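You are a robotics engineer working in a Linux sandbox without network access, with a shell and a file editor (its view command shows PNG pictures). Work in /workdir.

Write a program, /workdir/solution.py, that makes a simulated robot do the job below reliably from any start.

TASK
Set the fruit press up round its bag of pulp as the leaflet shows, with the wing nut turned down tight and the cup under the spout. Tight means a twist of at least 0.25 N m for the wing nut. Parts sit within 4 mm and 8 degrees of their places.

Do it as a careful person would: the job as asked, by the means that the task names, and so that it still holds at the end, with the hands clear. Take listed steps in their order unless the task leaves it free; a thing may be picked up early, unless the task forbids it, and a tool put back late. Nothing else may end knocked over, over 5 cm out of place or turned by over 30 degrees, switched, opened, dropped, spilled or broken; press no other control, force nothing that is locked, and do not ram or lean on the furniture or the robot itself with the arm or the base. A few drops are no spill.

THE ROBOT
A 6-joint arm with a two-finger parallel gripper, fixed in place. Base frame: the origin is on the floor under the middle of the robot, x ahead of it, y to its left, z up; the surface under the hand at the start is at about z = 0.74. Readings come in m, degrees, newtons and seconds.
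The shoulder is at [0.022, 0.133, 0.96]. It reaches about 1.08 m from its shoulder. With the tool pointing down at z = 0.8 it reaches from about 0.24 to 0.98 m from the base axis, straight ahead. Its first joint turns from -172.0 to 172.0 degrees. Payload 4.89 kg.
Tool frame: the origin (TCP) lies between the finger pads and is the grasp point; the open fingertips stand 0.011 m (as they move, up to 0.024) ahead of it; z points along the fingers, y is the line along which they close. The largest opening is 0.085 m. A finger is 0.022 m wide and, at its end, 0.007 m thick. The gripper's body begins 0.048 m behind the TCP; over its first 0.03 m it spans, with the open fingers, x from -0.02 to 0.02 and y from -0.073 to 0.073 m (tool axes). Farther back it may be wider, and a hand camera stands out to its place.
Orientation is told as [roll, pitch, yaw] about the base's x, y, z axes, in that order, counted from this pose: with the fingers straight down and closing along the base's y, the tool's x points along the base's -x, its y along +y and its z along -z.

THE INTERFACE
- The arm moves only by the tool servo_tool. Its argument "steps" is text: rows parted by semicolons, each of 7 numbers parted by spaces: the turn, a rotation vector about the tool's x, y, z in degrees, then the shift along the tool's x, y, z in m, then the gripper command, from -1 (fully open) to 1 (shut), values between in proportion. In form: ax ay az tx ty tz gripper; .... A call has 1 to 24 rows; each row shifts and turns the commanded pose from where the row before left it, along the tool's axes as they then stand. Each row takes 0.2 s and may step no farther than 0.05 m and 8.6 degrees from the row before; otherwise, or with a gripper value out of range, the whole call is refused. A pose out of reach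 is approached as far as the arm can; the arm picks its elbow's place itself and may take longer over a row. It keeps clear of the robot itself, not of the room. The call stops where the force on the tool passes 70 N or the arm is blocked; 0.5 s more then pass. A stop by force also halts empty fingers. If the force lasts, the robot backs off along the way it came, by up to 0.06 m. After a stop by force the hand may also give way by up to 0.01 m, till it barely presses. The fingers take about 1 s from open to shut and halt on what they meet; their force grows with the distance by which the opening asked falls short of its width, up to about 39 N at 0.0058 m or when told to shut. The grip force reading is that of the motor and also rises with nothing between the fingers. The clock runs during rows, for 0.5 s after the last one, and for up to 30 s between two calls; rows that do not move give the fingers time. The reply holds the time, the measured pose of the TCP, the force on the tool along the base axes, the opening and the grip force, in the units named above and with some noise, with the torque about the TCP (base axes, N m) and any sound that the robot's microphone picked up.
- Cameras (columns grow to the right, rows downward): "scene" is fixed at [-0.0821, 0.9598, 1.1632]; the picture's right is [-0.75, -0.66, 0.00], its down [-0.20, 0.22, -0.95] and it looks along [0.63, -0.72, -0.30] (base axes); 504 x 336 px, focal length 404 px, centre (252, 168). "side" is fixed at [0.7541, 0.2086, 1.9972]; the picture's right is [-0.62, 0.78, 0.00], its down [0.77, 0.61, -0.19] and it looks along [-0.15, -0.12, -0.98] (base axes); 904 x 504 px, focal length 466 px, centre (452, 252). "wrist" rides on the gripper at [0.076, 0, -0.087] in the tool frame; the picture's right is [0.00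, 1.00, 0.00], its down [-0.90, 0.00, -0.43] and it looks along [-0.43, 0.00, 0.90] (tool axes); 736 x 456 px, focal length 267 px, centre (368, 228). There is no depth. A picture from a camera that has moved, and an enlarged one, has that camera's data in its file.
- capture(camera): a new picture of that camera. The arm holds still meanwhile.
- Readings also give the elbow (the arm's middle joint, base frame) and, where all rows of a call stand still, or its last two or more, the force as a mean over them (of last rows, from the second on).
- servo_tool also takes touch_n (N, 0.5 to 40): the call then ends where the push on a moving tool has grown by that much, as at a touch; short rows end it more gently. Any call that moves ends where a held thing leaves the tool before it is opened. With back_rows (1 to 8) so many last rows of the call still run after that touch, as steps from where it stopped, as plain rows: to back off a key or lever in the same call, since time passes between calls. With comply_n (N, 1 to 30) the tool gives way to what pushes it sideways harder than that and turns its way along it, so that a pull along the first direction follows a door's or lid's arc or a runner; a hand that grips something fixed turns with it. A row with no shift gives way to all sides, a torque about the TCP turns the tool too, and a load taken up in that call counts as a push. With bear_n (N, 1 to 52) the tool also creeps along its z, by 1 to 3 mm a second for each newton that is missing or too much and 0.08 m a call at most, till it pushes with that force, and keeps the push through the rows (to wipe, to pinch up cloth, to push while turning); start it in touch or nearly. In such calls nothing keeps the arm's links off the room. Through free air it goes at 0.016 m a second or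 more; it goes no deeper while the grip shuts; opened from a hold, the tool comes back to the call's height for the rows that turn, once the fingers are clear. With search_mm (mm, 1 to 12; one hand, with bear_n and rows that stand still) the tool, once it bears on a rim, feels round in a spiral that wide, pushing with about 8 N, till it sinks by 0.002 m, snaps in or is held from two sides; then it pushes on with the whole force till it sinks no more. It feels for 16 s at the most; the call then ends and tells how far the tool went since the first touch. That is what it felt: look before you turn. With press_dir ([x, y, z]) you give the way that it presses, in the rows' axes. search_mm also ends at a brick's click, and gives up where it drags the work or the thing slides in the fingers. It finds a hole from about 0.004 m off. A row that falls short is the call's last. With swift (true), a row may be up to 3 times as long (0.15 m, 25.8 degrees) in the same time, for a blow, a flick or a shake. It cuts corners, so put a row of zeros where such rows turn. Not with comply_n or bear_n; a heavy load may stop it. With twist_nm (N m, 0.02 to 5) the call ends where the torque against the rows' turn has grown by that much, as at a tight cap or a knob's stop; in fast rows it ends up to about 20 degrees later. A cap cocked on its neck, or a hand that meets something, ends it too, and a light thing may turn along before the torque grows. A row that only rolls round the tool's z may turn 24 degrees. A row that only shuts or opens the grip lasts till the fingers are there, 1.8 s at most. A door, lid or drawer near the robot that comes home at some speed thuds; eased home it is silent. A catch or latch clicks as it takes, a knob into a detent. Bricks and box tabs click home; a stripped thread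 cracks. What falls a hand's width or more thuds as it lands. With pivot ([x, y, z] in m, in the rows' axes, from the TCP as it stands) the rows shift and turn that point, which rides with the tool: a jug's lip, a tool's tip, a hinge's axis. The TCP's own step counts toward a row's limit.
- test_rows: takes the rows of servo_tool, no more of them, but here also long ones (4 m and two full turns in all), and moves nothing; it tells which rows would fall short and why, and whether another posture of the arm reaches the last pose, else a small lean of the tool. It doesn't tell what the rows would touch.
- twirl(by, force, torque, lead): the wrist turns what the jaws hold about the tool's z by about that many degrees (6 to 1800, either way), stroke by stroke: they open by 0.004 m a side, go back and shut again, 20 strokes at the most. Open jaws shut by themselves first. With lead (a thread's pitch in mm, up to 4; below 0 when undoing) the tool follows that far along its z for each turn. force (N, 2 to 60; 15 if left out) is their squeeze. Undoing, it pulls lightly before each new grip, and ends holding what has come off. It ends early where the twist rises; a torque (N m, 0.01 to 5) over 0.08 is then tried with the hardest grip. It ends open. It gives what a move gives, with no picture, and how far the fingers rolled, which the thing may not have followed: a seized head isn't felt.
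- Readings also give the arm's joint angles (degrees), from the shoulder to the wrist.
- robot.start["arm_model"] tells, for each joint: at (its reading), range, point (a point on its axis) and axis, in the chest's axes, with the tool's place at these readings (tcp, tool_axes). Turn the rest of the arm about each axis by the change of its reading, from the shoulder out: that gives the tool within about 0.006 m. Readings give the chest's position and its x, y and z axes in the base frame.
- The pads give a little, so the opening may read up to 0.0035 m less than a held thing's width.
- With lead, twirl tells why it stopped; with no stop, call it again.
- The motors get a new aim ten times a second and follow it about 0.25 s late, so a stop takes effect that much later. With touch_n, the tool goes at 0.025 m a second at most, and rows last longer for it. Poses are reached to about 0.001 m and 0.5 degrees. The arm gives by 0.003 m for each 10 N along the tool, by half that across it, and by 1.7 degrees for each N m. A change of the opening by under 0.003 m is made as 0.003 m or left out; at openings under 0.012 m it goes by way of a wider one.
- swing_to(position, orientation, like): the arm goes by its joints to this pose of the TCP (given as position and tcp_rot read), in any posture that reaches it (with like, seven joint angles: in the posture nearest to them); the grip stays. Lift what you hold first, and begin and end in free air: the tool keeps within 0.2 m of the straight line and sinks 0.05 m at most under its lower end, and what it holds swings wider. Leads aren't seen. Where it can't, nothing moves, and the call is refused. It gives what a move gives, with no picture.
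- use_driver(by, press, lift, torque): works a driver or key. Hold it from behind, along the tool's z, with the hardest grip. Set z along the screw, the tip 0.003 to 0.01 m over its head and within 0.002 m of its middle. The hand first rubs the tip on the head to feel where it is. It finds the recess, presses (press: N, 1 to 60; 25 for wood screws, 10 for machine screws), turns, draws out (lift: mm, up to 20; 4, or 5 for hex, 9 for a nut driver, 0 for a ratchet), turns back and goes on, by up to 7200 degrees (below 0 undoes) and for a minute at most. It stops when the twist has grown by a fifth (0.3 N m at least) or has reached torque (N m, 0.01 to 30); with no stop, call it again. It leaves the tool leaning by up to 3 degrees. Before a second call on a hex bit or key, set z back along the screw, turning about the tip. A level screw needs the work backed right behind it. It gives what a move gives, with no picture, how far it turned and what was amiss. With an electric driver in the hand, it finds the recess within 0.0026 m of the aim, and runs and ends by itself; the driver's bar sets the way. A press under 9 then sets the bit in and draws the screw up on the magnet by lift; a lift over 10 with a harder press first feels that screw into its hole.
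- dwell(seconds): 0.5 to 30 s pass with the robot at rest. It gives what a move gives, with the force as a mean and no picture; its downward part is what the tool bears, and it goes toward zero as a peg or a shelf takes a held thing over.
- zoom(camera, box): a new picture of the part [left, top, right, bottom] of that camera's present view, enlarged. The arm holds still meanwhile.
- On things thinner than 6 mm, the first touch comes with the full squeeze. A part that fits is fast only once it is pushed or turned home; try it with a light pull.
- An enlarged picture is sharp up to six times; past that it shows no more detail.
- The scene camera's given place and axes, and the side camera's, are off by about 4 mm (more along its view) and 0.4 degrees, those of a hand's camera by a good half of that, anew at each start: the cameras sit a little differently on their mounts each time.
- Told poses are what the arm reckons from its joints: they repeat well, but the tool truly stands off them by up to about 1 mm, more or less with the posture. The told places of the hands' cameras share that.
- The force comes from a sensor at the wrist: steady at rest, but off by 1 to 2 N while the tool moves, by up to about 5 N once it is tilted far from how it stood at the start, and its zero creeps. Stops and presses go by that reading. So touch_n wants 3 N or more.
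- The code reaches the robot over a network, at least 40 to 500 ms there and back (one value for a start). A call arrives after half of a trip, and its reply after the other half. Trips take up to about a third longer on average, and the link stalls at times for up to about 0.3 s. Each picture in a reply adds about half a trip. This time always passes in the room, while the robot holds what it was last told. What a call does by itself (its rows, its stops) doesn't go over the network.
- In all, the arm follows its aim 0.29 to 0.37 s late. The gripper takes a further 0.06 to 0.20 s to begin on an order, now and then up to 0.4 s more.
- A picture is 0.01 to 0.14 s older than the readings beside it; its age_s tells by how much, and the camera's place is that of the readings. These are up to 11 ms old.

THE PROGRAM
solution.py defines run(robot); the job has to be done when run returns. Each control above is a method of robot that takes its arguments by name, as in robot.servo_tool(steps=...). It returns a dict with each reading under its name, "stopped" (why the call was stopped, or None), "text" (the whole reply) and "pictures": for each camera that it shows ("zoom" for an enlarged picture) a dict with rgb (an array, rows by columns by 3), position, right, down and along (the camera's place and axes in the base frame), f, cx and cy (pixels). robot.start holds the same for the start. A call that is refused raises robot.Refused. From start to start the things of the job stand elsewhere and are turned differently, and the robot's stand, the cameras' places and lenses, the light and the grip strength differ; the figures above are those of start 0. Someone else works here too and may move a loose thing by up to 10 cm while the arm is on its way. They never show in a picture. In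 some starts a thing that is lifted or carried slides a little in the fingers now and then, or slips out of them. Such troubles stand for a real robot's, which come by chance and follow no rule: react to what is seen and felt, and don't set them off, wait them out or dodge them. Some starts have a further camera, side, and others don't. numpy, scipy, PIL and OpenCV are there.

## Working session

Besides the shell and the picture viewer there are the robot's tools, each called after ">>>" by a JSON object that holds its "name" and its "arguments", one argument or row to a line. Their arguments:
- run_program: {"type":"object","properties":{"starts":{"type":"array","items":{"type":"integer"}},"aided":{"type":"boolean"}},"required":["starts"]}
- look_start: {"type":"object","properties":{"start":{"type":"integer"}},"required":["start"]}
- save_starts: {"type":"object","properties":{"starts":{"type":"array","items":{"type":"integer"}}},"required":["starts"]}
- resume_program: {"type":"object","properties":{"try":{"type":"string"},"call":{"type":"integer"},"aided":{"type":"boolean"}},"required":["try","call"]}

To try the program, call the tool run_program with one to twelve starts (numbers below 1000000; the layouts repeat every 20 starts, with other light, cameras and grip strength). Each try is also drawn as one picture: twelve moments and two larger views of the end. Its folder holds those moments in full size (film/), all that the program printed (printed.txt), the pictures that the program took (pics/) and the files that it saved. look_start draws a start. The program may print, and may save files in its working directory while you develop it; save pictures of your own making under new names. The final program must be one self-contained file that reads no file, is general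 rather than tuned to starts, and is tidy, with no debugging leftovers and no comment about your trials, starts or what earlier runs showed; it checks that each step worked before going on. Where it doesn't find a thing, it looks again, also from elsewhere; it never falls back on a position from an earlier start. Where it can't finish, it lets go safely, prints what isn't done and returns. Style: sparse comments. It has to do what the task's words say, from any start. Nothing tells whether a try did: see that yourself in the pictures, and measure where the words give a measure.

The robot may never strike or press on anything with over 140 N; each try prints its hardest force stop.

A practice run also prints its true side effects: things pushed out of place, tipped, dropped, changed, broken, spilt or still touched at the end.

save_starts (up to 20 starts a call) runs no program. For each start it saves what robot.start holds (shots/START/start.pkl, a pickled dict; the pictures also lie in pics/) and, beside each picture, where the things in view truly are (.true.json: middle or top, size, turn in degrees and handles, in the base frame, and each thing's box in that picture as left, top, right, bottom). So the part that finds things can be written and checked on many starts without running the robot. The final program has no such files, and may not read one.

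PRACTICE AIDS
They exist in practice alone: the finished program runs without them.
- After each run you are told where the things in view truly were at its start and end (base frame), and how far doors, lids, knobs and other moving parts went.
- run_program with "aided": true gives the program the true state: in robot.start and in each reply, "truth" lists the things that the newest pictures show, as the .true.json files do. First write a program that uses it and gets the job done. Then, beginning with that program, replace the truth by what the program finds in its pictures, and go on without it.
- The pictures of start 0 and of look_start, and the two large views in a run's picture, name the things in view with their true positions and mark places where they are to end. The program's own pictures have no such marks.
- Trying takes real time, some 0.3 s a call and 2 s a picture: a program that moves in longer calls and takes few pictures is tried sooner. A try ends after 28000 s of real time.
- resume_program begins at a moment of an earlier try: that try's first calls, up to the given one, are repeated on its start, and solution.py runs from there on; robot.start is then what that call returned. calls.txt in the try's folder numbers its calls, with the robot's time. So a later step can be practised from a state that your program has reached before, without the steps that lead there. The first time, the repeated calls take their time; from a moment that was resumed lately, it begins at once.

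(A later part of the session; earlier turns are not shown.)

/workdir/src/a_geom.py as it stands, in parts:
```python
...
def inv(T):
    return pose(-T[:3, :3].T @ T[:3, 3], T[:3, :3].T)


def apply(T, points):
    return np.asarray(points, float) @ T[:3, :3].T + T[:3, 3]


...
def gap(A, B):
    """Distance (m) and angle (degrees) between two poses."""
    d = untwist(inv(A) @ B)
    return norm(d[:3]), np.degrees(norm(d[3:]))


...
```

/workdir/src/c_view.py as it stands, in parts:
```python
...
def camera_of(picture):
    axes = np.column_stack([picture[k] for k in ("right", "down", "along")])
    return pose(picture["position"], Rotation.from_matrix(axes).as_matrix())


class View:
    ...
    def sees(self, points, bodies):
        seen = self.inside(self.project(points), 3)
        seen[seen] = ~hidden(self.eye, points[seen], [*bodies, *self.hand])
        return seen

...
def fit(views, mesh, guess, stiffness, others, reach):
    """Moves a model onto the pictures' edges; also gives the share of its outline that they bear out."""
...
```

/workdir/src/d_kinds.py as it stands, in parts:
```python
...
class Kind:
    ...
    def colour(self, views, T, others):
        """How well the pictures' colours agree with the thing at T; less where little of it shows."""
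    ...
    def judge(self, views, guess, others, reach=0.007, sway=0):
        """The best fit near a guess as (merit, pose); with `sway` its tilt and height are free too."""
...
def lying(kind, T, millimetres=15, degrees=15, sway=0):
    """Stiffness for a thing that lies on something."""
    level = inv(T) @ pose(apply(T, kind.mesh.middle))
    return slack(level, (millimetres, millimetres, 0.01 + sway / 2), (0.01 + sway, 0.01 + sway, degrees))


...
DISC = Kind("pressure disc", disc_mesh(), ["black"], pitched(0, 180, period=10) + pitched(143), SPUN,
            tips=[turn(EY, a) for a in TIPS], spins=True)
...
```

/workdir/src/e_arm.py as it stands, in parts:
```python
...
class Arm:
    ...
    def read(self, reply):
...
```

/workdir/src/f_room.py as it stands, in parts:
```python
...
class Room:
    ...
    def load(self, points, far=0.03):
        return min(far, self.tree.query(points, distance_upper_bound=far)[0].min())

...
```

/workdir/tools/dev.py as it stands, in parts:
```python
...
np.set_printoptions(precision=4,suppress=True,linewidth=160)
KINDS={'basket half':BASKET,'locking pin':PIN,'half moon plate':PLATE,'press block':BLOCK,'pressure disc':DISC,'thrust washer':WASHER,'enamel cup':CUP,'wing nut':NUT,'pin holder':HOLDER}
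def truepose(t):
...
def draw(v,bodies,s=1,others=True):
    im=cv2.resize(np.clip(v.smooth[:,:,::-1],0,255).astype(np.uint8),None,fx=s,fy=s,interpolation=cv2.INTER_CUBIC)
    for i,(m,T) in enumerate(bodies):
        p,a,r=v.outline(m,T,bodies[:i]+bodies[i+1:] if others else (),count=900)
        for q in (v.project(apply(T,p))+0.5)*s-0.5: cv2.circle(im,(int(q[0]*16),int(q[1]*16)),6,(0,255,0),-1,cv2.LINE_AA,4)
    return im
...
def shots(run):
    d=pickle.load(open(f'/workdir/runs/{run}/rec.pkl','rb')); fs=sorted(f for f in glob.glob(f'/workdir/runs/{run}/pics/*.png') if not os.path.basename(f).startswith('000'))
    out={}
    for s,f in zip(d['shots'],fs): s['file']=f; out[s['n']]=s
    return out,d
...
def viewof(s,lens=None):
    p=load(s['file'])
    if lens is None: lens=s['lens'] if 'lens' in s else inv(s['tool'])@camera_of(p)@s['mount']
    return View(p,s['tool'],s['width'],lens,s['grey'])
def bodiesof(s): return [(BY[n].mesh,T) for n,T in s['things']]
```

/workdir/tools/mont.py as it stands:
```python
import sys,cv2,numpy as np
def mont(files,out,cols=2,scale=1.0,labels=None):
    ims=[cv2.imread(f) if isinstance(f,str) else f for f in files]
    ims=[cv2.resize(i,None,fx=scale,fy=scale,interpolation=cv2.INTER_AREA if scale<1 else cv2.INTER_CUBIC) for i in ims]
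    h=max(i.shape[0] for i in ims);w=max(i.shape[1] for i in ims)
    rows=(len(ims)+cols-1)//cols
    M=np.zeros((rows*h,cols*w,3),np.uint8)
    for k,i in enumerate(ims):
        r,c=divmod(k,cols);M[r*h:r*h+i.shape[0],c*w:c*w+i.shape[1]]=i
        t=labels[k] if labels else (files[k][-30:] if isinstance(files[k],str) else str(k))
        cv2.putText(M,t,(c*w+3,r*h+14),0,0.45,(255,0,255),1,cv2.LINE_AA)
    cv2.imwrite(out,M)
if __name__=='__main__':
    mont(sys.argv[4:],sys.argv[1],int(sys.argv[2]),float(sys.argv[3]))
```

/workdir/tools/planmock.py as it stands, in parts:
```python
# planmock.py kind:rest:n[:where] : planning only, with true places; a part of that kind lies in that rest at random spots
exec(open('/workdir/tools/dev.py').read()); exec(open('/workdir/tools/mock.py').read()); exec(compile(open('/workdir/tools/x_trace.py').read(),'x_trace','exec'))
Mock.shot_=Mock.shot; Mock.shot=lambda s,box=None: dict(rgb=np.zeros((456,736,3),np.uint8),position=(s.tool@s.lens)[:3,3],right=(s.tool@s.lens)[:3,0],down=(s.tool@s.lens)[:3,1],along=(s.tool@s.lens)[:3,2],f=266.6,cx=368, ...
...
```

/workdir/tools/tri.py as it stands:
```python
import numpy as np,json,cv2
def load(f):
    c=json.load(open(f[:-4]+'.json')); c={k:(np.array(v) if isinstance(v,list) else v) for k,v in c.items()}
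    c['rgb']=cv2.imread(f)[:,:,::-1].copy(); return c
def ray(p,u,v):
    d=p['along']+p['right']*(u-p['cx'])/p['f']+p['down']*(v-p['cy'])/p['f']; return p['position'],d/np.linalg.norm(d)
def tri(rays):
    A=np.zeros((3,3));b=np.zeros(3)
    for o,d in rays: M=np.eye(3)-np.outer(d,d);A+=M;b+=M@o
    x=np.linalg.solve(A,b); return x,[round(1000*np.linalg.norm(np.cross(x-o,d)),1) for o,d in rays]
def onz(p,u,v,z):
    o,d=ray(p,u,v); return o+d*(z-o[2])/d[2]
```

View /workdir/v/m.png

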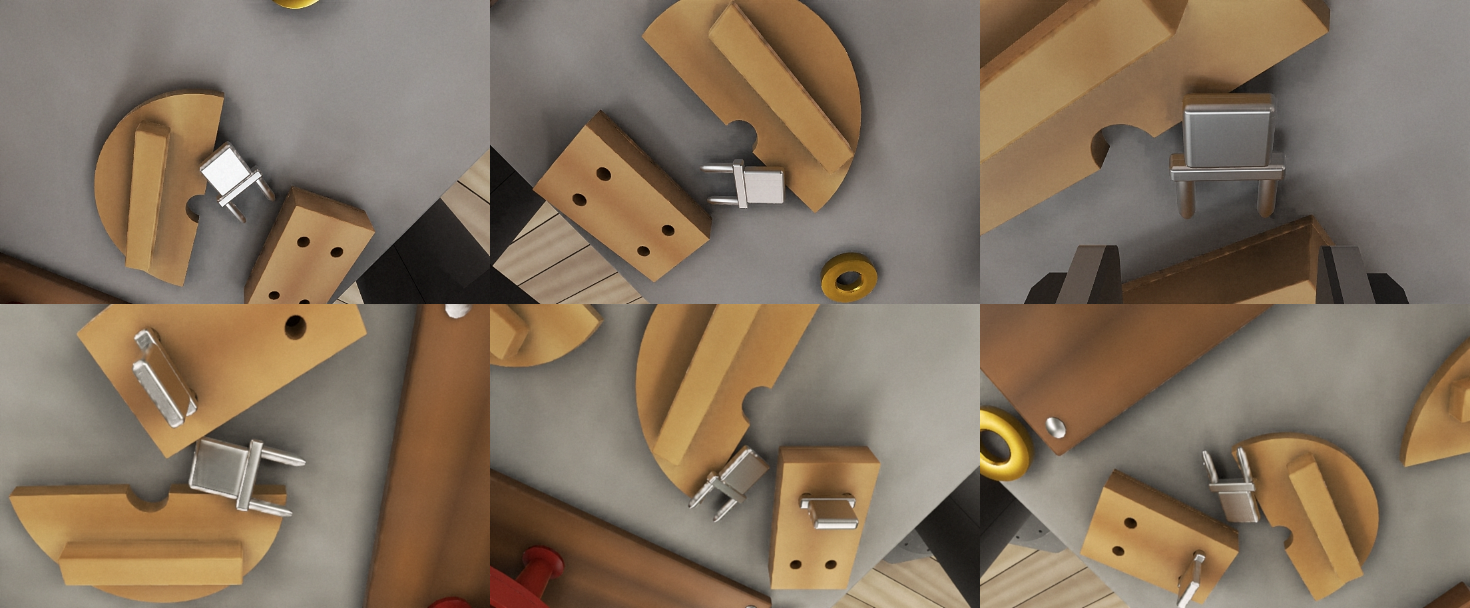

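```bash
cd /workdir; export OMP_NUM_THREADS=1; cat > /tmp/dbg.py <<'E'
exec(open('/workdir/tools/dev.py').read())
S,d=shots('016_start5'); ns=[n for n in S if 166<=n<=175]; print(ns)
views=[viewof(S[n]) for n in ns]; s=S[ns[0]]; B=bodiesof(s); i=[n for n,_ in s['things']].index('pressure disc'); T=B[i][1]; others=B[:i]+B[i+1:]
print(apply(inv(B[0][1]),T[:3,3]))
for v in views:
    U,e=fit([v],DISC.mesh,T,lying(DISC,T),others,.004); print(v.sees(apply(T,DISC.skin),others).mean(),e,DISC.colour([v],U,others),gap(U,T))
m,U=DISC.judge(views,T,others,.004); print(m,gap(U,T))
cv2.imwrite('v/m.png',np.hstack([cv2.resize(draw(v,[B[i]]),(490,304)) for v in views]))
print([ (n,r.get('text','')[:0]) for n,r in []])
E
python3 /tmp/dbg.py; grep -c TEST runs/016_start5/log.txt; grep 'L\|locate press' runs/016_start5/log.txt | head -12 | cut -c1-150; grep 'recover True' runs/016_start5/log.txt
```

```text
[168, 171, 175]
[ 0.1394 -0.4672  0.    ]
0.0 0.0 0.0 (np.float64(0.0), np.float64(0.0))
0.0 0.0 0.0 (np.float64(0.0), np.float64(0.0))
1.0 0.06348269190060765 0.0 (np.float64(0.0006403738784594423), np.float64(0.06327084403773314))
0.0 (np.float64(0.0), np.float64(0.0))
[]
596
  175 locate pressure  0.10[232,-210,19]r2+11 0.09[248,-224,14]r1+17 0.06[163,-172,18]r2+4 9s
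  186 locate pressure  0.20[263,96,17]r2+4 0.12[266,59,18]r2+4 0.12[260,145,17]r2+6 11s
  257 locate pressure  0.06[264,120,14]r2+1 0.06[268,142,16]r2+4 0.05[268,100,20]r2+1 9s
  268 locate pressure  0.30[130,190,21]r2+7 0.17[130,184,20]r2+17 0.08[17,328,14]r2+4 15s
  280 locate pressure  0.06[133,194,22]r2+10 0.05[169,206,45]r2+9 0.05[169,203,44]r2+7 4s
  291 locate pressure  0.78[139,-467,9]r0+1 0.36[139,-467,-3]r1+6 0.36[139,-467,-3]r1+7 14s
  302 locate pressure  0.73[139,-467,9]r0+0 0.32[139,-467,-3]r1+0 0.32[139,-467,-3]r1+0 21s
  313 locate pressure  0.43[139,-466,9]r0+1 0.41[-204,-840,23]r2+6 0.22[138,-466,-2]r1+2 19s
  325 locate pressure  0.78[139,-468,9]r0+0 0.35[139,-468,-3]r1+0 0.34[136,-468,16]r2+2 18s
  428 locate pressure  0.13[226,-207,18]r2+3 0.11[256,-232,18]r2+6 0.07[162,-151,19]r2+6 4s
  439 locate pressure  0.18[264,253,13]r2+7 0.13[267,262,11]r1+8 0.12[253,306,15]r2+4 5s
  534 locate pressure  0.07[270,225,9]r1+5 0.07[270,248,18]r2+1 0.06[270,228,12]r0+6 6s
  67 recover True [149,-166,21]r0+0T[0.0,0.0,-0.0]tilt0
  302 recover True [139,-467,9]r0+0T[1.0,-0.0,-0.0]tilt0
  325 recover True [139,-468,9]r0+0T[1.0,-0.0,-0.0]tilt0
  557 recover True [139,-467,9]r0+0T[1.0,0.0,-0.0]tilt0
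  591 recover True [139,-467,9]r0+0T[1.0,-0.0,-0.0]tilt0
  991 recover True [139,-467,9]r0+0T[1.0,0.0,-0.0]tilt0
  1025 recover True [139,-467,9]r0+0T[1.0,-0.0,-0.0]tilt0
  1137 recover True [139,-467,9]r0+0T[1.0,0.0,-0.0]tilt0
  1171 recover True [139,-467,9]r0+0T[1.0,-0.0,-0.0]tilt0
  1382 recover True [139,-467,9]r0+0T[1.0,-0.0,-0.0]tilt0
  1416 recover True [139,-467,9]r0+0T[1.0,-0.0,-0.0]tilt0
  1627 recover True [139,-467,9]r0+0T[1.0,-0.0,-0.0]tilt0
  1661 recover True [139,-467,9]r0+0T[1.0,-0.0,-0.0]tilt0
```

View /workdir/v/m.png

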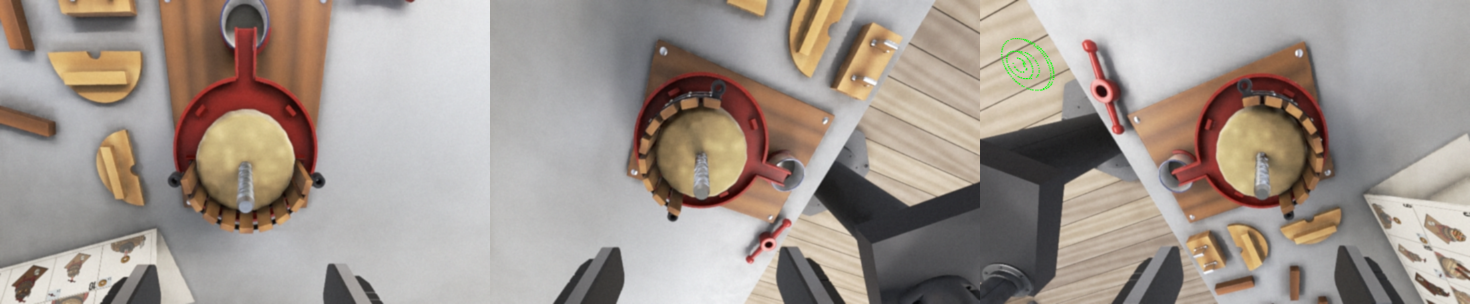

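```bash
cd /workdir; export OMP_NUM_THREADS=1; cat >> /tmp/dbg.py <<'E'
cv2.imwrite('v/m.png',draw(views[2],B)); v=views[2]; print(v.f,v.centre,v.size,S[175]['file'],v.eye,[ (n,np.round(apply(inv(B[0][1]),T[:3,3])*1000)) for n,T in s['things']])
p=load(S[175]['file']); print(gap(camera_of(p),v.camera)); print([ (c[0],c[1] if c[0]=='zoom' else '',c[2]['stopped']) for c in d['calls'][170:176]])
E
python3 /tmp/dbg.py
```

```text
[168, 171, 175]
[ 0.1394 -0.4672  0.    ]
0.0 0.0 0.0 (np.float64(0.0), np.float64(0.0))
0.0 0.0 0.0 (np.float64(0.0), np.float64(0.0))
1.0 0.06348269190060765 0.0 (np.float64(0.0006403738784594423), np.float64(0.06327084403773314))
0.0 (np.float64(0.0), np.float64(0.0))
[]
375.9 [423.9 321. ] [736 456] /workdir/runs/016_start5/pics/1102_zoom.png [ 0.742  -0.4037  1.1797] [('press', array([0., 0., 0.])), ('leaflet', array([-208.,  376.,   -5.])), ('half moon plate', array([-37., 178.,   0.])), ('half moon plate', array([125., 202.,   0.])), ('pin holder', array([189., 181.,   0.])), ('locking pin', array([188., 203.,  25.])), ('locking pin', array([189., 159.,  25.])), ('press block', array([ 40., 335.,  -0.])), ('press block', array([  1., 452.,  -0.])), ('press block', array([151., 410.,   0.])), ('press block', array([172., 293.,   0.])), ('thrust washer', array([139., 485.,  -0.])), ('basket half', array([ 0., -1., 66.])), ('wing nut', array([ 199., -148.,    0.])), ('pressure disc', array([ 139., -467.,    0.])), ('cup', array([149.,   1.,  10.]))]
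(np.float64(0.28784962616678145), np.float64(0.5134351544328758))
[('zoom', {'camera': 'wrist', 'box': [143, 0, 663, 322]}, None), ('test_rows', '', None), ('servo_tool', '', None), ('servo_tool', '', None), ('zoom', {'camera': 'wrist', 'box': [65, 0, 588, 323]}, None), ('test_rows', '', None)]
```

View /workdir/v/m.png

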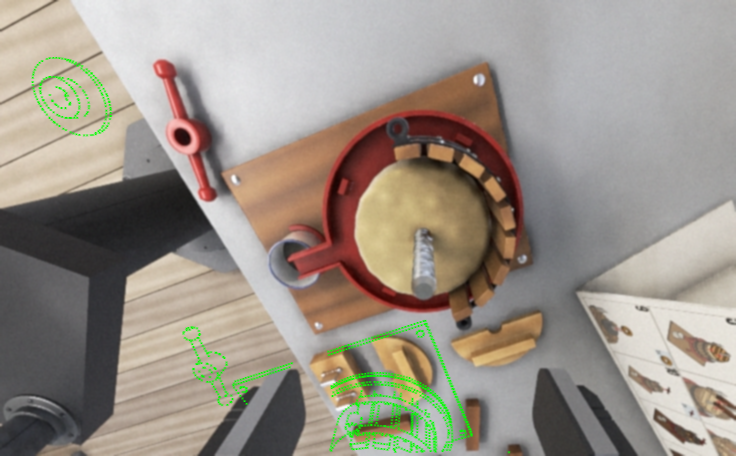

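```bash
cd /workdir; wc -l src/*.py; ls tools; cat /tmp/cfg.py; ls runs 2>/dev/null | tail -5; ls
```

```text
  180 src/a_geom.py
  124 src/b_models.py
  191 src/c_view.py
  251 src/d_kinds.py
  141 src/e_arm.py
   70 src/f_room.py
  111 src/f_steps.py
  134 src/g_robot.py
  190 src/h_find.py
  333 src/i_hand.py
  221 src/j_job.py
 1946 total
brief.sh
build.py
cal.py
col0.py
crop.py
dev.py
dl.sh
dropmock.py
ed.py
inhand.pkl
inhand.py
inhand_data.py
layouts.pkl
layouts.py
lg.sh
lib0.py
m_hand.py
m_leaf.py
m_parts.py
m_parts2.py
m_pin.py
m_press.py
m_press2.py
meas.py
meshes0.py
mock.py
mont.py
ov.py
planmock.py
runmock.py
seek.py
showdump.py
slides.py
tri.py
why.py
x_drop.py
x_survey.py
x_trace.py
DROP={"cup":.5,"basket half":.6,"locking pin":.7}; UPTO=5
016_start2
016_start3
016_start4
016_start5
016_start9
pics
runs
shots
solution.py
src
start0
tools
v
```

```bash
cd /workdir; cat src/a_geom.py src/b_models.py src/c_view.py
```

```text
"""Sets the fruit press up as its leaflet shows.

Parts are found by colour and outline in the hand camera's pictures and measured by fitting
the edges of small 3D models: on the table, in the fingers and again in their places.
"""
from collections import Counter
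from contextlib import suppress
from functools import cached_property, lru_cache
from itertools import chain, product

import cv2
import numpy as np
from scipy.linalg import block_diag
from scipy.spatial import cKDTree
from scipy.spatial.transform import Rotation

MM = 0.001
TABLE = 0.74
EX, EY, EZ = np.eye(3)
SAME = np.eye(4)


# ---------------------------------------------------------------- poses

def pose(p=(0, 0, 0), rot=None):
    T = np.eye(4)
    T[:3, 3] = p
    if rot is not None:
        T[:3, :3] = rot
    return T


def shift(x=0.0, y=0.0, z=0.0):
    return pose((x, y, z))


def turn(axis, degrees):
    return pose(rot=Rotation.from_rotvec(np.radians(degrees) * np.asarray(axis, float)).as_matrix())


def spot(x, y, z, yaw=0.0):
    return shift(x, y, z) @ turn(EZ, yaw)


def twist(v):
    return pose(v[:3], Rotation.from_rotvec(v[3:]).as_matrix())


def untwist(T):
    return np.r_[T[:3, 3], Rotation.from_matrix(T[:3, :3]).as_rotvec()]


def inv(T):
    return pose(-T[:3, :3].T @ T[:3, 3], T[:3, :3].T)


def apply(T, points):
    return np.asarray(points, float) @ T[:3, :3].T + T[:3, 3]


def norm(v):
    return np.linalg.norm(v, axis=-1)


def unit(v):
    return v / np.maximum(norm(v), 1e-12)[..., None]


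def wrap(degrees, period=360.0):
    return (degrees + period / 2) % period - period / 2


def ramp(x, low, high):
    return np.clip((x - low) / (high - low), 0, 1)


def bearing(v):
    return np.degrees(np.arctan2(v[1], v[0]))


def angle(a, b):
    return np.degrees(np.arccos(np.clip(unit(a) @ unit(b), -1, 1)))


def gap(A, B):
    """Distance (m) and angle (degrees) between two poses."""
    d = untwist(inv(A) @ B)
    return norm(d[:3]), np.degrees(norm(d[3:]))


# ---------------------------------------------------------------- meshes (sizes in mm)

def loft(rings, closed=False):
    """Skin over a row of convex polygons with equally many corners."""
    rings = np.asarray(rings, float)
    n, m = rings.shape[:2]
    faces = []
    for i in range(n if closed else n - 1):
        for j in range(m):
            a, b = i * m + j, i * m + (j + 1) % m
            c, d = (i + 1) % n * m + (j + 1) % m, (i + 1) % n * m + j
            faces += [(a, b, c), (a, c, d)]
    if not closed:
        last = (n - 1) * m
        for j in range(1, m - 1):
            faces += [(0, j + 1, j), (last, last + j, last + j + 1)]
    points, faces = rings.reshape(-1, 3) * MM, np.array(faces)
    if np.linalg.det(points[faces]).sum() < 0:
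        faces = faces[:, ::-1]
    return points, faces


def box(x0, x1, y0, y1, z0, z1):
    return loft([[(x0, y0, z), (x1, y0, z), (x1, y1, z), (x0, y1, z)] for z in (z0, z1)])


def ring(profile, n=32, span=None):
    """A (radius, height) outline swept round z, wholly or over a span of degrees."""
    turns = np.radians(np.linspace(*span, n + 1) if span else np.arange(n) * 360 / n)
    return loft([[(r * np.cos(t), r * np.sin(t), z) for r, z in profile] for t in turns], not span)


def tube(r0, r1, z0, z1, n=32, span=None):
    return ring([(r0, z0), (r1, z0), (r1, z1), (r0, z1)], n, span)


def rod(profile, n=16):
    turns = np.arange(n) * 2 * np.pi / n
    return loft([[(r * np.cos(t), r * np.sin(t), z) for t in turns] for r, z in profile])


def put(solid, T):
    return apply(T, solid[0]), solid[1]


class Mesh:
    def __init__(self, *solids):
        """Each solid is (material, (points, faces))."""
        starts = np.cumsum([0] + [len(s[0]) for _, s in solids])
        self.points = np.vstack([s[0] for _, s in solids])
        self.faces = np.vstack([s[1] + k for (_, s), k in zip(solids, starts)])
        self.material = np.concatenate([[m] * len(s[1]) for m, s in solids])
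        a, b, c = self.points[self.faces].transpose(1, 0, 2)
        self.normals = unit(np.cross(b - a, c - a))
        sides = np.sort(self.faces[:, [[0, 1], [1, 2], [2, 0]]].reshape(-1, 2), axis=1)
        order = np.lexsort(sides.T)
        self.edges = sides[order[::2]]
        self.edge_faces = order.reshape(-1, 2) // 3
        n0, n1 = self.normals[self.edge_faces].transpose(1, 0, 2)
        self.sharp = (n0 * n1).sum(1) < 0.75
        self.middle = (self.points.min(0) + self.points.max(0)) / 2
        self.radius = norm(self.points - self.middle).max()

    def scatter(self, spacing):
        """Points spread evenly over the surface, and the faces they lie on."""
        corners = self.points[self.faces]
        areas = norm(np.cross(corners[:, 1] - corners[:, 0], corners[:, 2] - corners[:, 0])) / 2
        rng = np.random.default_rng(0)
        faces = rng.choice(len(areas), int(6 * areas.sum() / spacing ** 2), p=areas / areas.sum())
        points = np.einsum("nk,nkj->nj", rng.dirichlet((1, 1, 1), len(faces)), corners[faces])
        keep = np.sort(np.unique(np.floor(points / spacing), axis=0, return_index=True)[1])
        return points[keep], faces[keep]


def hidden(eye, points, bodies):
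    """Which points the bodies, each (mesh, pose), hide from the eye."""
    rays = points - eye
    limit = (1 + 0.0004 / norm(rays))[:, None]
    out = np.zeros(len(points), bool)
    for mesh, T in bodies:
        middle = apply(T, mesh.middle) - eye
        near = np.flatnonzero(~out & (norm(np.cross(unit(rays), middle)) < mesh.radius))
        if len(near):
            corners = (apply(T, mesh.points) - eye)[mesh.faces]
            parts = np.linalg.inv(corners[np.linalg.det(corners) < -1e-13]).astype(np.float32)
            a, b, c = (rays[near].astype(np.float32) @ parts[:, :, k].T for k in range(3))
            out[near] = ((a >= 0) & (b >= 0) & (c >= 0) & (a + b + c > limit[near])).any(1)
    return out


# ---------------------------------------------------------------- the hand

OPENING = 0.0853


def linkage(width):
    """Joints of one finger as (y, z) in the tool frame, in mm."""
    y = 37 - (OPENING - width) / MM / 2
    z = np.sqrt(57.5 ** 2 - y ** 2)
    q = np.arctan2(37, 44) - np.arctan2(y, z)
    knuckle = np.array([13.2 + y, z - 77.1])
    crank = np.array([30.6 + 31.7 * np.cos(q - 0.119), 31.7 * np.sin(q - 0.119) - 83.1])
    return knuckle, crank


def lead(width):
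    """How far the fingertips stand ahead of the TCP."""
    return (linkage(width)[0][1] + 44.3) * MM


def hand_boxes(width):
    """The hand as boxes (pose, half sizes) in the tool frame; the two pads come first."""
    knuckle, crank = linkage(width)
    face, tip = width / MM / 2, lead(width) / MM

    def bar(a, b, half_x, half_y, side=1, ends=0.0):
        a, b = np.array(a, float) * (side, 1), np.array(b, float) * (side, 1)
        T = shift(0, *(a + b) / 2 * MM) @ turn(EX, -bearing((b - a)[::-1]))
        return T, np.array([half_x, half_y, norm(b - a) / 2 + ends]) * MM

    links = [((face + 3.5, tip - 38), (face + 3.5, tip), 11, 3.5, 0),
             ((face + 9.5, tip - 42), (face + 8.5, tip - 6), 7, 3.5, 0),
             (knuckle, knuckle + (18, -6.5), 14, 6.5, 5),
             ((13.2, -77.1), knuckle, 19.5, 6, 5),
             (crank, knuckle + (18, -6.5), 14, 6.5, 6),
             ((30.6, -83.1), crank, 14, 8, 7)]
    boxes = [bar(a, b, hx, hy, side, ends) for a, b, hx, hy, ends in links for side in (1, -1)]
    boxes += [bar((0, -100), (0, -63), 18, 39), bar((0, -240), (0, -98), 38, 40)]
    boxes += [(shift(-0.044, 0, -0.101), np.array([12, 18, 21]) * MM),
              (shift(0.081, 0, -0.098) @ turn(EY, -25.5), np.array([14, 14, 14]) * MM),
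              (shift(0.052, 0, -0.112), np.array([18, 10, 13]) * MM)]
    return boxes


def hand_mesh(width):
    sizes = [(T, half / MM + 0.7) for T, half in hand_boxes(width)[:13]]
    return Mesh(*[("black", put(box(-x, x, -y, y, -z, z), T)) for T, (x, y, z) in sizes])


# ---------------------------------------------------------------- the things

def press_mesh():
    """Origin on the table under the spindle, x toward the spout."""
    solids = [("brown", box(-103.6, 191.8, -107.7, 107.7, 0, 9.6)),
              ("red", rod([(96, 61), (96, 66.7)], 48)),
              ("red", tube(92.1, 96, 66.7, 79, 48, (7, 353))),
              ("red", box(95, 141.8, -11.9, 11.9, 60.8, 65)),
              ("red", put(tube(28.2, 32.8, 9.6, 16, 12, (90, 270)), shift(0.15))),
              ("pulp", rod([(60.2, 66.7), (60.2, 114), (58.7, 117.5), (55, 119)], 24)),
              ("steel", rod([(7.4, 119), (7.4, 229.3), (5.5, 233.7)]))]
    for side in (1, -1):
        solids.append(("red", box(95, 141.8, side * 9.2, side * 11.9, 65, 75.2)))
        solids += [("steel", put(rod([(4.9, 9.6), (4.9, 10.6)], 10), shift(x, side * 0.0963)))
                   for x in (-0.0922, 0.1804)]
    return Mesh(*solids)


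def leaflet_mesh():
    lean = shift(z=0.006) @ turn(EY, -30)
    drawings = [("print", put(box(0, 0.6, y - 26, y + 26, z - 22, z + 22), lean))
                for y in (-150, -50, 50, 150) for z in (38, 122, 214)]
    return Mesh(("paper", put(box(-2, 0, -210, 210, 0, 300), lean)), *drawings)


def basket_mesh():
    """Origin on the basket's axis, x through the middle slat."""
    slats = [("slat", put(box(65.1, 72.9, -8.4, 8.4, 0, 87.8), turn(EZ, 19.75 * k))) for k in range(-4, 5)]
    hoops = [("black", tube(72.9, 75.2, z, z + 11.3, 18, (-87.5, 87.5))) for z in (14.4, 64.4)]
    eye = ring([(3.6, 60.3), (7.5, 60.3), (7.5, 76), (5.1, 76), (3.6, 74)], 14)
    return Mesh(*slats, *hoops, *[("black", put(eye, shift(0.011, y))) for y in (0.0836, -0.0836)])


def pin_mesh():
    """Origin under the middle of the bridge, x through the prongs."""
    prong = rod([(1.2, -18.8), (2.3, -16.2), (2.3, 0)], 8)
    return Mesh(("steel", box(-11.2, 11.2, -3, 3, 5, 26.7)), ("steel", box(-14.8, 14.8, -2.5, 2.5, 0, 5)),
                *[("steel", put(prong, shift(x))) for x in (0.011, -0.011)])


def nut_mesh():
    wing = rod([(6.3, 13), (4.9, 48.7), (8.5, 52.4), (9.4, 56.2), (8.5, 60), (4.2, 63.7)], 10)
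    return Mesh(("red", tube(8.4, 16, 0, 26, 24)),
                *[("red", put(wing, shift(z=0.016) @ turn(EY, a))) for a in (90, -90)])


def cup_mesh():
    return Mesh(("white", ring([(0.1, 0), (26.1, 0), (27.3, 41), (26.4, 41), (25.2, 2.2), (0.1, 2.2)], 28)),
                ("blue", tube(26.4, 28.4, 41, 42.7, 28)))


def plate_mesh():
    return Mesh(("pale", tube(9.5, 61.8, 0, 10, 20, (-90, 90))), ("pale", box(23.5, 38.5, -41.9, 41.9, 10, 25.8)))


def block_mesh():
    return Mesh(("brown", box(-46, 46, -10, 10, 0, 20)))


def block_roll(degrees):
    return shift(z=0.01) @ turn(EX, degrees) @ shift(z=-0.01)


def disc_mesh():
    return Mesh(("black", ring([(8.8, 0), (33, 0), (33, 6), (17, 6), (17, 18), (8.8, 18)])))


def washer_mesh():
    return Mesh(("brass", ring([(8.8, 0), (19, 0), (19, 9), (9.9, 9), (8.8, 8)], 28)))


def holder_mesh():
    return Mesh(("pale", box(-42, 42, -25, 25, 0, 25)))


# ---------------------------------------------------------------- pictures and edge fitting

MATERIALS = ["red", "brown", "slat", "pale", "brass", "pulp", "black", "blue", "white", "steel", "paper", "print"]


def camera_of(picture):
    axes = np.column_stack([picture[k] for k in ("right", "down", "along")])
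    return pose(picture["position"], Rotation.from_matrix(axes).as_matrix())


class View:
    """A picture of the hand camera; `lens` is its place on the tool and `grey` the table's colour."""

    def __init__(self, picture, tool, width, lens, grey):
        self.tool, self.camera = tool, tool @ lens
        self.f = picture["f"]
        self.centre = np.array([picture["cx"], picture["cy"]]) - 0.5
        self.smooth = cv2.GaussianBlur(np.asarray(picture["rgb"], np.float32)[..., :3], (0, 0), 0.8)
        self.size = np.array(self.smooth.shape[1::-1])
        self.hand = [(hand_mesh(width), tool)]
        self.grey = grey

    @property
    def eye(self):
        return self.camera[:3, 3]

    @cached_property
    def materials(self):
        """For each material, how much each pixel looks like it."""
        logs = np.log(self.smooth + 6) - np.float32(self.grey)
        light, a, b = logs[..., 1], logs[..., 0] - logs[..., 1], logs[..., 1] - logs[..., 2]
        strength, hue = np.hypot(a, b), np.degrees(np.arctan2(b, a))

        def band(low, high, least):
            return ramp(hue, low - 6, low) * ramp(hue, high + 6, high) * ramp(strength, least / 2, least)

        plain = ramp(strength, 0.2, 0.1)
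        blue = cv2.blur(np.clip(b, -0.03, 0.02), (41, 41)) - b
        glint = cv2.morphologyEx(light, cv2.MORPH_GRADIENT, np.ones((3, 3)))
        return np.stack([band(-12, 16, 0.4), band(32, 50, 0.3), band(40, 60, 0.3), band(49, 70, 0.3),
                         band(65, 85, 0.45), band(54, 82, 0.18), plain * ramp(light, -0.35, -0.6),
                         ramp(blue, 0.012, 0.04), plain * ramp(light, -1.0, -0.7), ramp(glint, 0.08, 0.25),
                         plain * ramp(light, -0.7, -0.4), ramp(strength, 0.08, 0.16)])

    @cached_property
    def ridges(self):
        """For six directions, how strongly an edge runs that way at each pixel."""
        gx, gy = (cv2.Sobel(np.log(self.smooth + 20), cv2.CV_32F, *order) / 8 for order in ((1, 0), (0, 1)))
        double = ((gy - 1j * gx) ** 2).sum(2)
        strength = ramp(np.sqrt(np.abs(double)), 0.02, 0.07)
        return np.float32([strength * np.maximum(np.cos(np.angle(double) - k * np.pi / 3), 0) ** 2 for k in range(6)])

    def project(self, points):
        q = apply(inv(self.camera), points)
        return self.f * q[..., :2] / np.maximum(q[..., 2:], 1e-3) + self.centre

    def scale(self, point):
        """Pixels to the metre at a point."""
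        return self.f / max((point - self.eye) @ self.camera[:3, 2], 0.02)

    def inside(self, pixels, margin=0):
        return np.all((pixels >= margin) & (pixels <= self.size - 1 - margin), -1)

    def sees(self, points, bodies):
        seen = self.inside(self.project(points), 3)
        seen[seen] = ~hidden(self.eye, points[seen], [*bodies, *self.hand])
        return seen

    def sample(self, layers, which, points):
        u, v = np.moveaxis(np.clip(np.rint(self.project(points)), 0, self.size - 1).astype(int), -1, 0)
        return layers[which, v, u]

    def covered(self, bodies):
        """Mask of the pixels that the bodies or the hand take up, and of the picture's border."""
        mask = np.pad(np.zeros(self.size[::-1] - 2, np.uint8), 1, constant_values=1)
        for mesh, T in [*bodies, *self.hand]:
            points = apply(T, mesh.points)
            ahead = (apply(inv(self.camera), points)[:, 2] > 0.005)[mesh.faces].all(1)
            front = np.linalg.det((points - self.eye)[mesh.faces]) < 0
            for corners in np.clip(self.project(points), -5000, 5000)[mesh.faces[ahead & front]]:
                cv2.fillConvexPoly(mask, np.rint(corners).astype(np.int32), 1)
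        return cv2.dilate(mask, np.ones((3, 3))) > 0

    def outline(self, mesh, T, others=(), count=500):
        """Points along the visible edges of a mesh, and the edges' directions, in its own frame."""
        eye = apply(inv(T), self.eye)
        ends = mesh.points[mesh.edges]
        facing = np.einsum("efk,ek->ef", mesh.normals[mesh.edge_faces], unit(eye - ends[:, 0]))
        rim = (facing[:, 0] > 0) != (facing[:, 1] > 0)
        keep = rim | (mesh.sharp & (facing.min(1) > 0.12))
        ends, rim = ends[keep], rim[keep]
        pixels = self.project(apply(T, ends))
        lengths = np.clip(norm(pixels[:, 1] - pixels[:, 0]), 1e-6, 2000)
        total = np.cumsum(lengths)
        stride = max(3.0, total[-1] / (2 * count))
        marks = np.arange(stride / 2, total[-1], stride)
        which = np.searchsorted(total, marks)
        along = ends[which, 1] - ends[which, 0]
        points = ends[which, 1] - along * ((total[which] - marks) / lengths[which])[:, None]
        seen = self.sees(apply(T, points), [(mesh, T), *others])
        return points[seen], unit(along[seen]), rim[which][seen]

    def find_edges(self, pixels, normals, reach):
        """Offset and strength of the likeliest picture edge across each point."""
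        steps = np.arange(-np.ceil(reach) - 3, np.ceil(reach) + 4)
        profile = 0
        for side in (-2, 0, 2):
            at = (pixels + side * normals[:, ::-1] * [1, -1])[:, None] + steps[:, None] * normals[:, None]
            profile = profile + cv2.remap(self.smooth, at.astype(np.float32), None, cv2.INTER_LINEAR,
                                          borderMode=cv2.BORDER_REPLICATE) / 3
        slope = (profile[:, 2:] - profile[:, :-2]) / (profile.mean((1, 2), keepdims=True) + 20)
        grey = slope.mean(2, keepdims=True)
        strength = np.sqrt(grey[..., 0] ** 2 + 3 * ((slope - grey) ** 2).sum(2))
        before, here, after = strength[:, :-2], strength[:, 1:-1], strength[:, 2:]
        steps = steps[2:-2]
        merit = here / (here + 0.12) * np.exp(-1.5 * (steps / reach) ** 2)
        best = np.argmax(merit * ((here >= before) & (here > after)), 1)
        b, h, a = (s[np.arange(len(best)), best] for s in (before, here, after))
        peak = (h >= b) & (h > a)
        return steps[best] + np.clip(0.5 * (a - b) / np.maximum(2 * h - a - b, 1e-6), -0.5, 0.5), h * peak

    def match(self, T, points, along, reach):
        """Edge equations for small twists of the body and the camera, with their misses, trust and reach."""
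        world = apply(T, points)
        pixels = self.project(world)
        normals = unit(self.project(world + 1e-4 * along @ T[:3, :3].T) - pixels)[:, ::-1] * [1, -1]
        q = apply(inv(self.camera), world)
        per_metre = self.f / q[:, 2]
        span = np.clip(reach * np.median(per_metre), 2.5, 60)
        offset, strength = self.find_edges(pixels, normals, span)
        slope = np.c_[normals, -(normals * q[:, :2]).sum(1) / q[:, 2]]
        own = slope @ self.camera[:3, :3].T @ T[:3, :3]
        return (np.c_[own, np.cross(points, own), -slope, -np.cross(q, slope)],
                offset / per_metre, ramp(strength, 0.02, 0.1), span / per_metre)


def slack(frame, millimetres, degrees):
    """Stiffness of a guess that may be off by so much along and about the axes of `frame`."""
    R, p = frame[:3, :3], frame[:3, 3]
    spread = np.block([[R, np.cross(p, R.T).T], [np.zeros((3, 3)), R]])
    spread = spread * np.r_[np.multiply(millimetres, MM), np.radians(degrees)]
    return np.linalg.inv(spread @ spread.T)


def settle(equations, stiffness, drift):
    """Robust least squares step; `drift` is how far the guess has been left already."""
    J, miss, trust, span = (np.concatenate(part) for part in zip(*equations))
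    J, step = J[:, :len(drift)], np.zeros(len(drift))
    share = trust * min(1, 150 / len(miss)) / (0.3 * span + 0.0003) ** 2
    for _ in range(6):
        weighted = J.T * (share / (1 + ((miss - J @ step) / (0.3 * span)) ** 2) ** 2)
        step = np.linalg.solve(weighted @ J + stiffness, weighted @ miss - stiffness @ drift)
    return step


def fit(views, mesh, guess, stiffness, others, reach):
    """Moves a model onto the pictures' edges; also gives the share of its outline that they bear out."""
    T = guess
    for span in np.geomspace(reach, 0.001, 3 + int(2 * np.log2(reach / 0.001))):
        outlines = [(view, *view.outline(mesh, T, others, 250)) for view in views]
        outlines = [o for o in outlines if o[3].sum() >= 8]
        if not outlines:
            return guess, 0.0
        equations = [view.match(T, points, along, span) for view, points, along, _ in outlines]
        T = T @ twist(settle(equations, stiffness, untwist(inv(guess) @ T)))
    return T, borne_out(outlines, T)


def borne_out(outlines, T):
    checks = [view.match(T, points[rim], along[rim], 0.0015)[1:] for view, points, along, rim in outlines]
    miss, trust, span = (np.concatenate(part) for part in zip(*checks))
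    return float(np.mean(ramp(trust, 0, 0.5) * ramp(np.abs(miss) / span, 0.6, 0.3)))


def calibrate(views, mesh, guess, lens):
    """Fits a thing and the camera's place on the tool to views at several turns of the wrist: (support, pose, lens)."""
    T, error = guess, SAME
    stiffness = block_diag(slack(SAME, (20, 20, 0.4), (0.1, 0.1, 10)), slack(SAME, (3, 3, 5), (0.3, 0.3, 0.3)))
    for span in (0.012, 0.008, 0.006, 0.005, 0.004, 0.003, 0.002, 0.0015, 0.001, 0.001):
        for view in views:
            view.camera = view.tool @ lens @ error
        outlines = [(view, *view.outline(mesh, T)) for view in views]
        outlines = [o for o in outlines if o[3].sum() >= 8]
        if len(outlines) < len(views):
            return 0.0, guess, lens
        equations = [view.match(T, points, along, span) for view, points, along, _ in outlines]
        step = settle(equations, stiffness / len(views), np.r_[untwist(inv(guess) @ T), untwist(error)])
        T, error = T @ twist(step[:6]), error @ twist(step[6:])
    return borne_out(outlines, T), T, lens @ error
```

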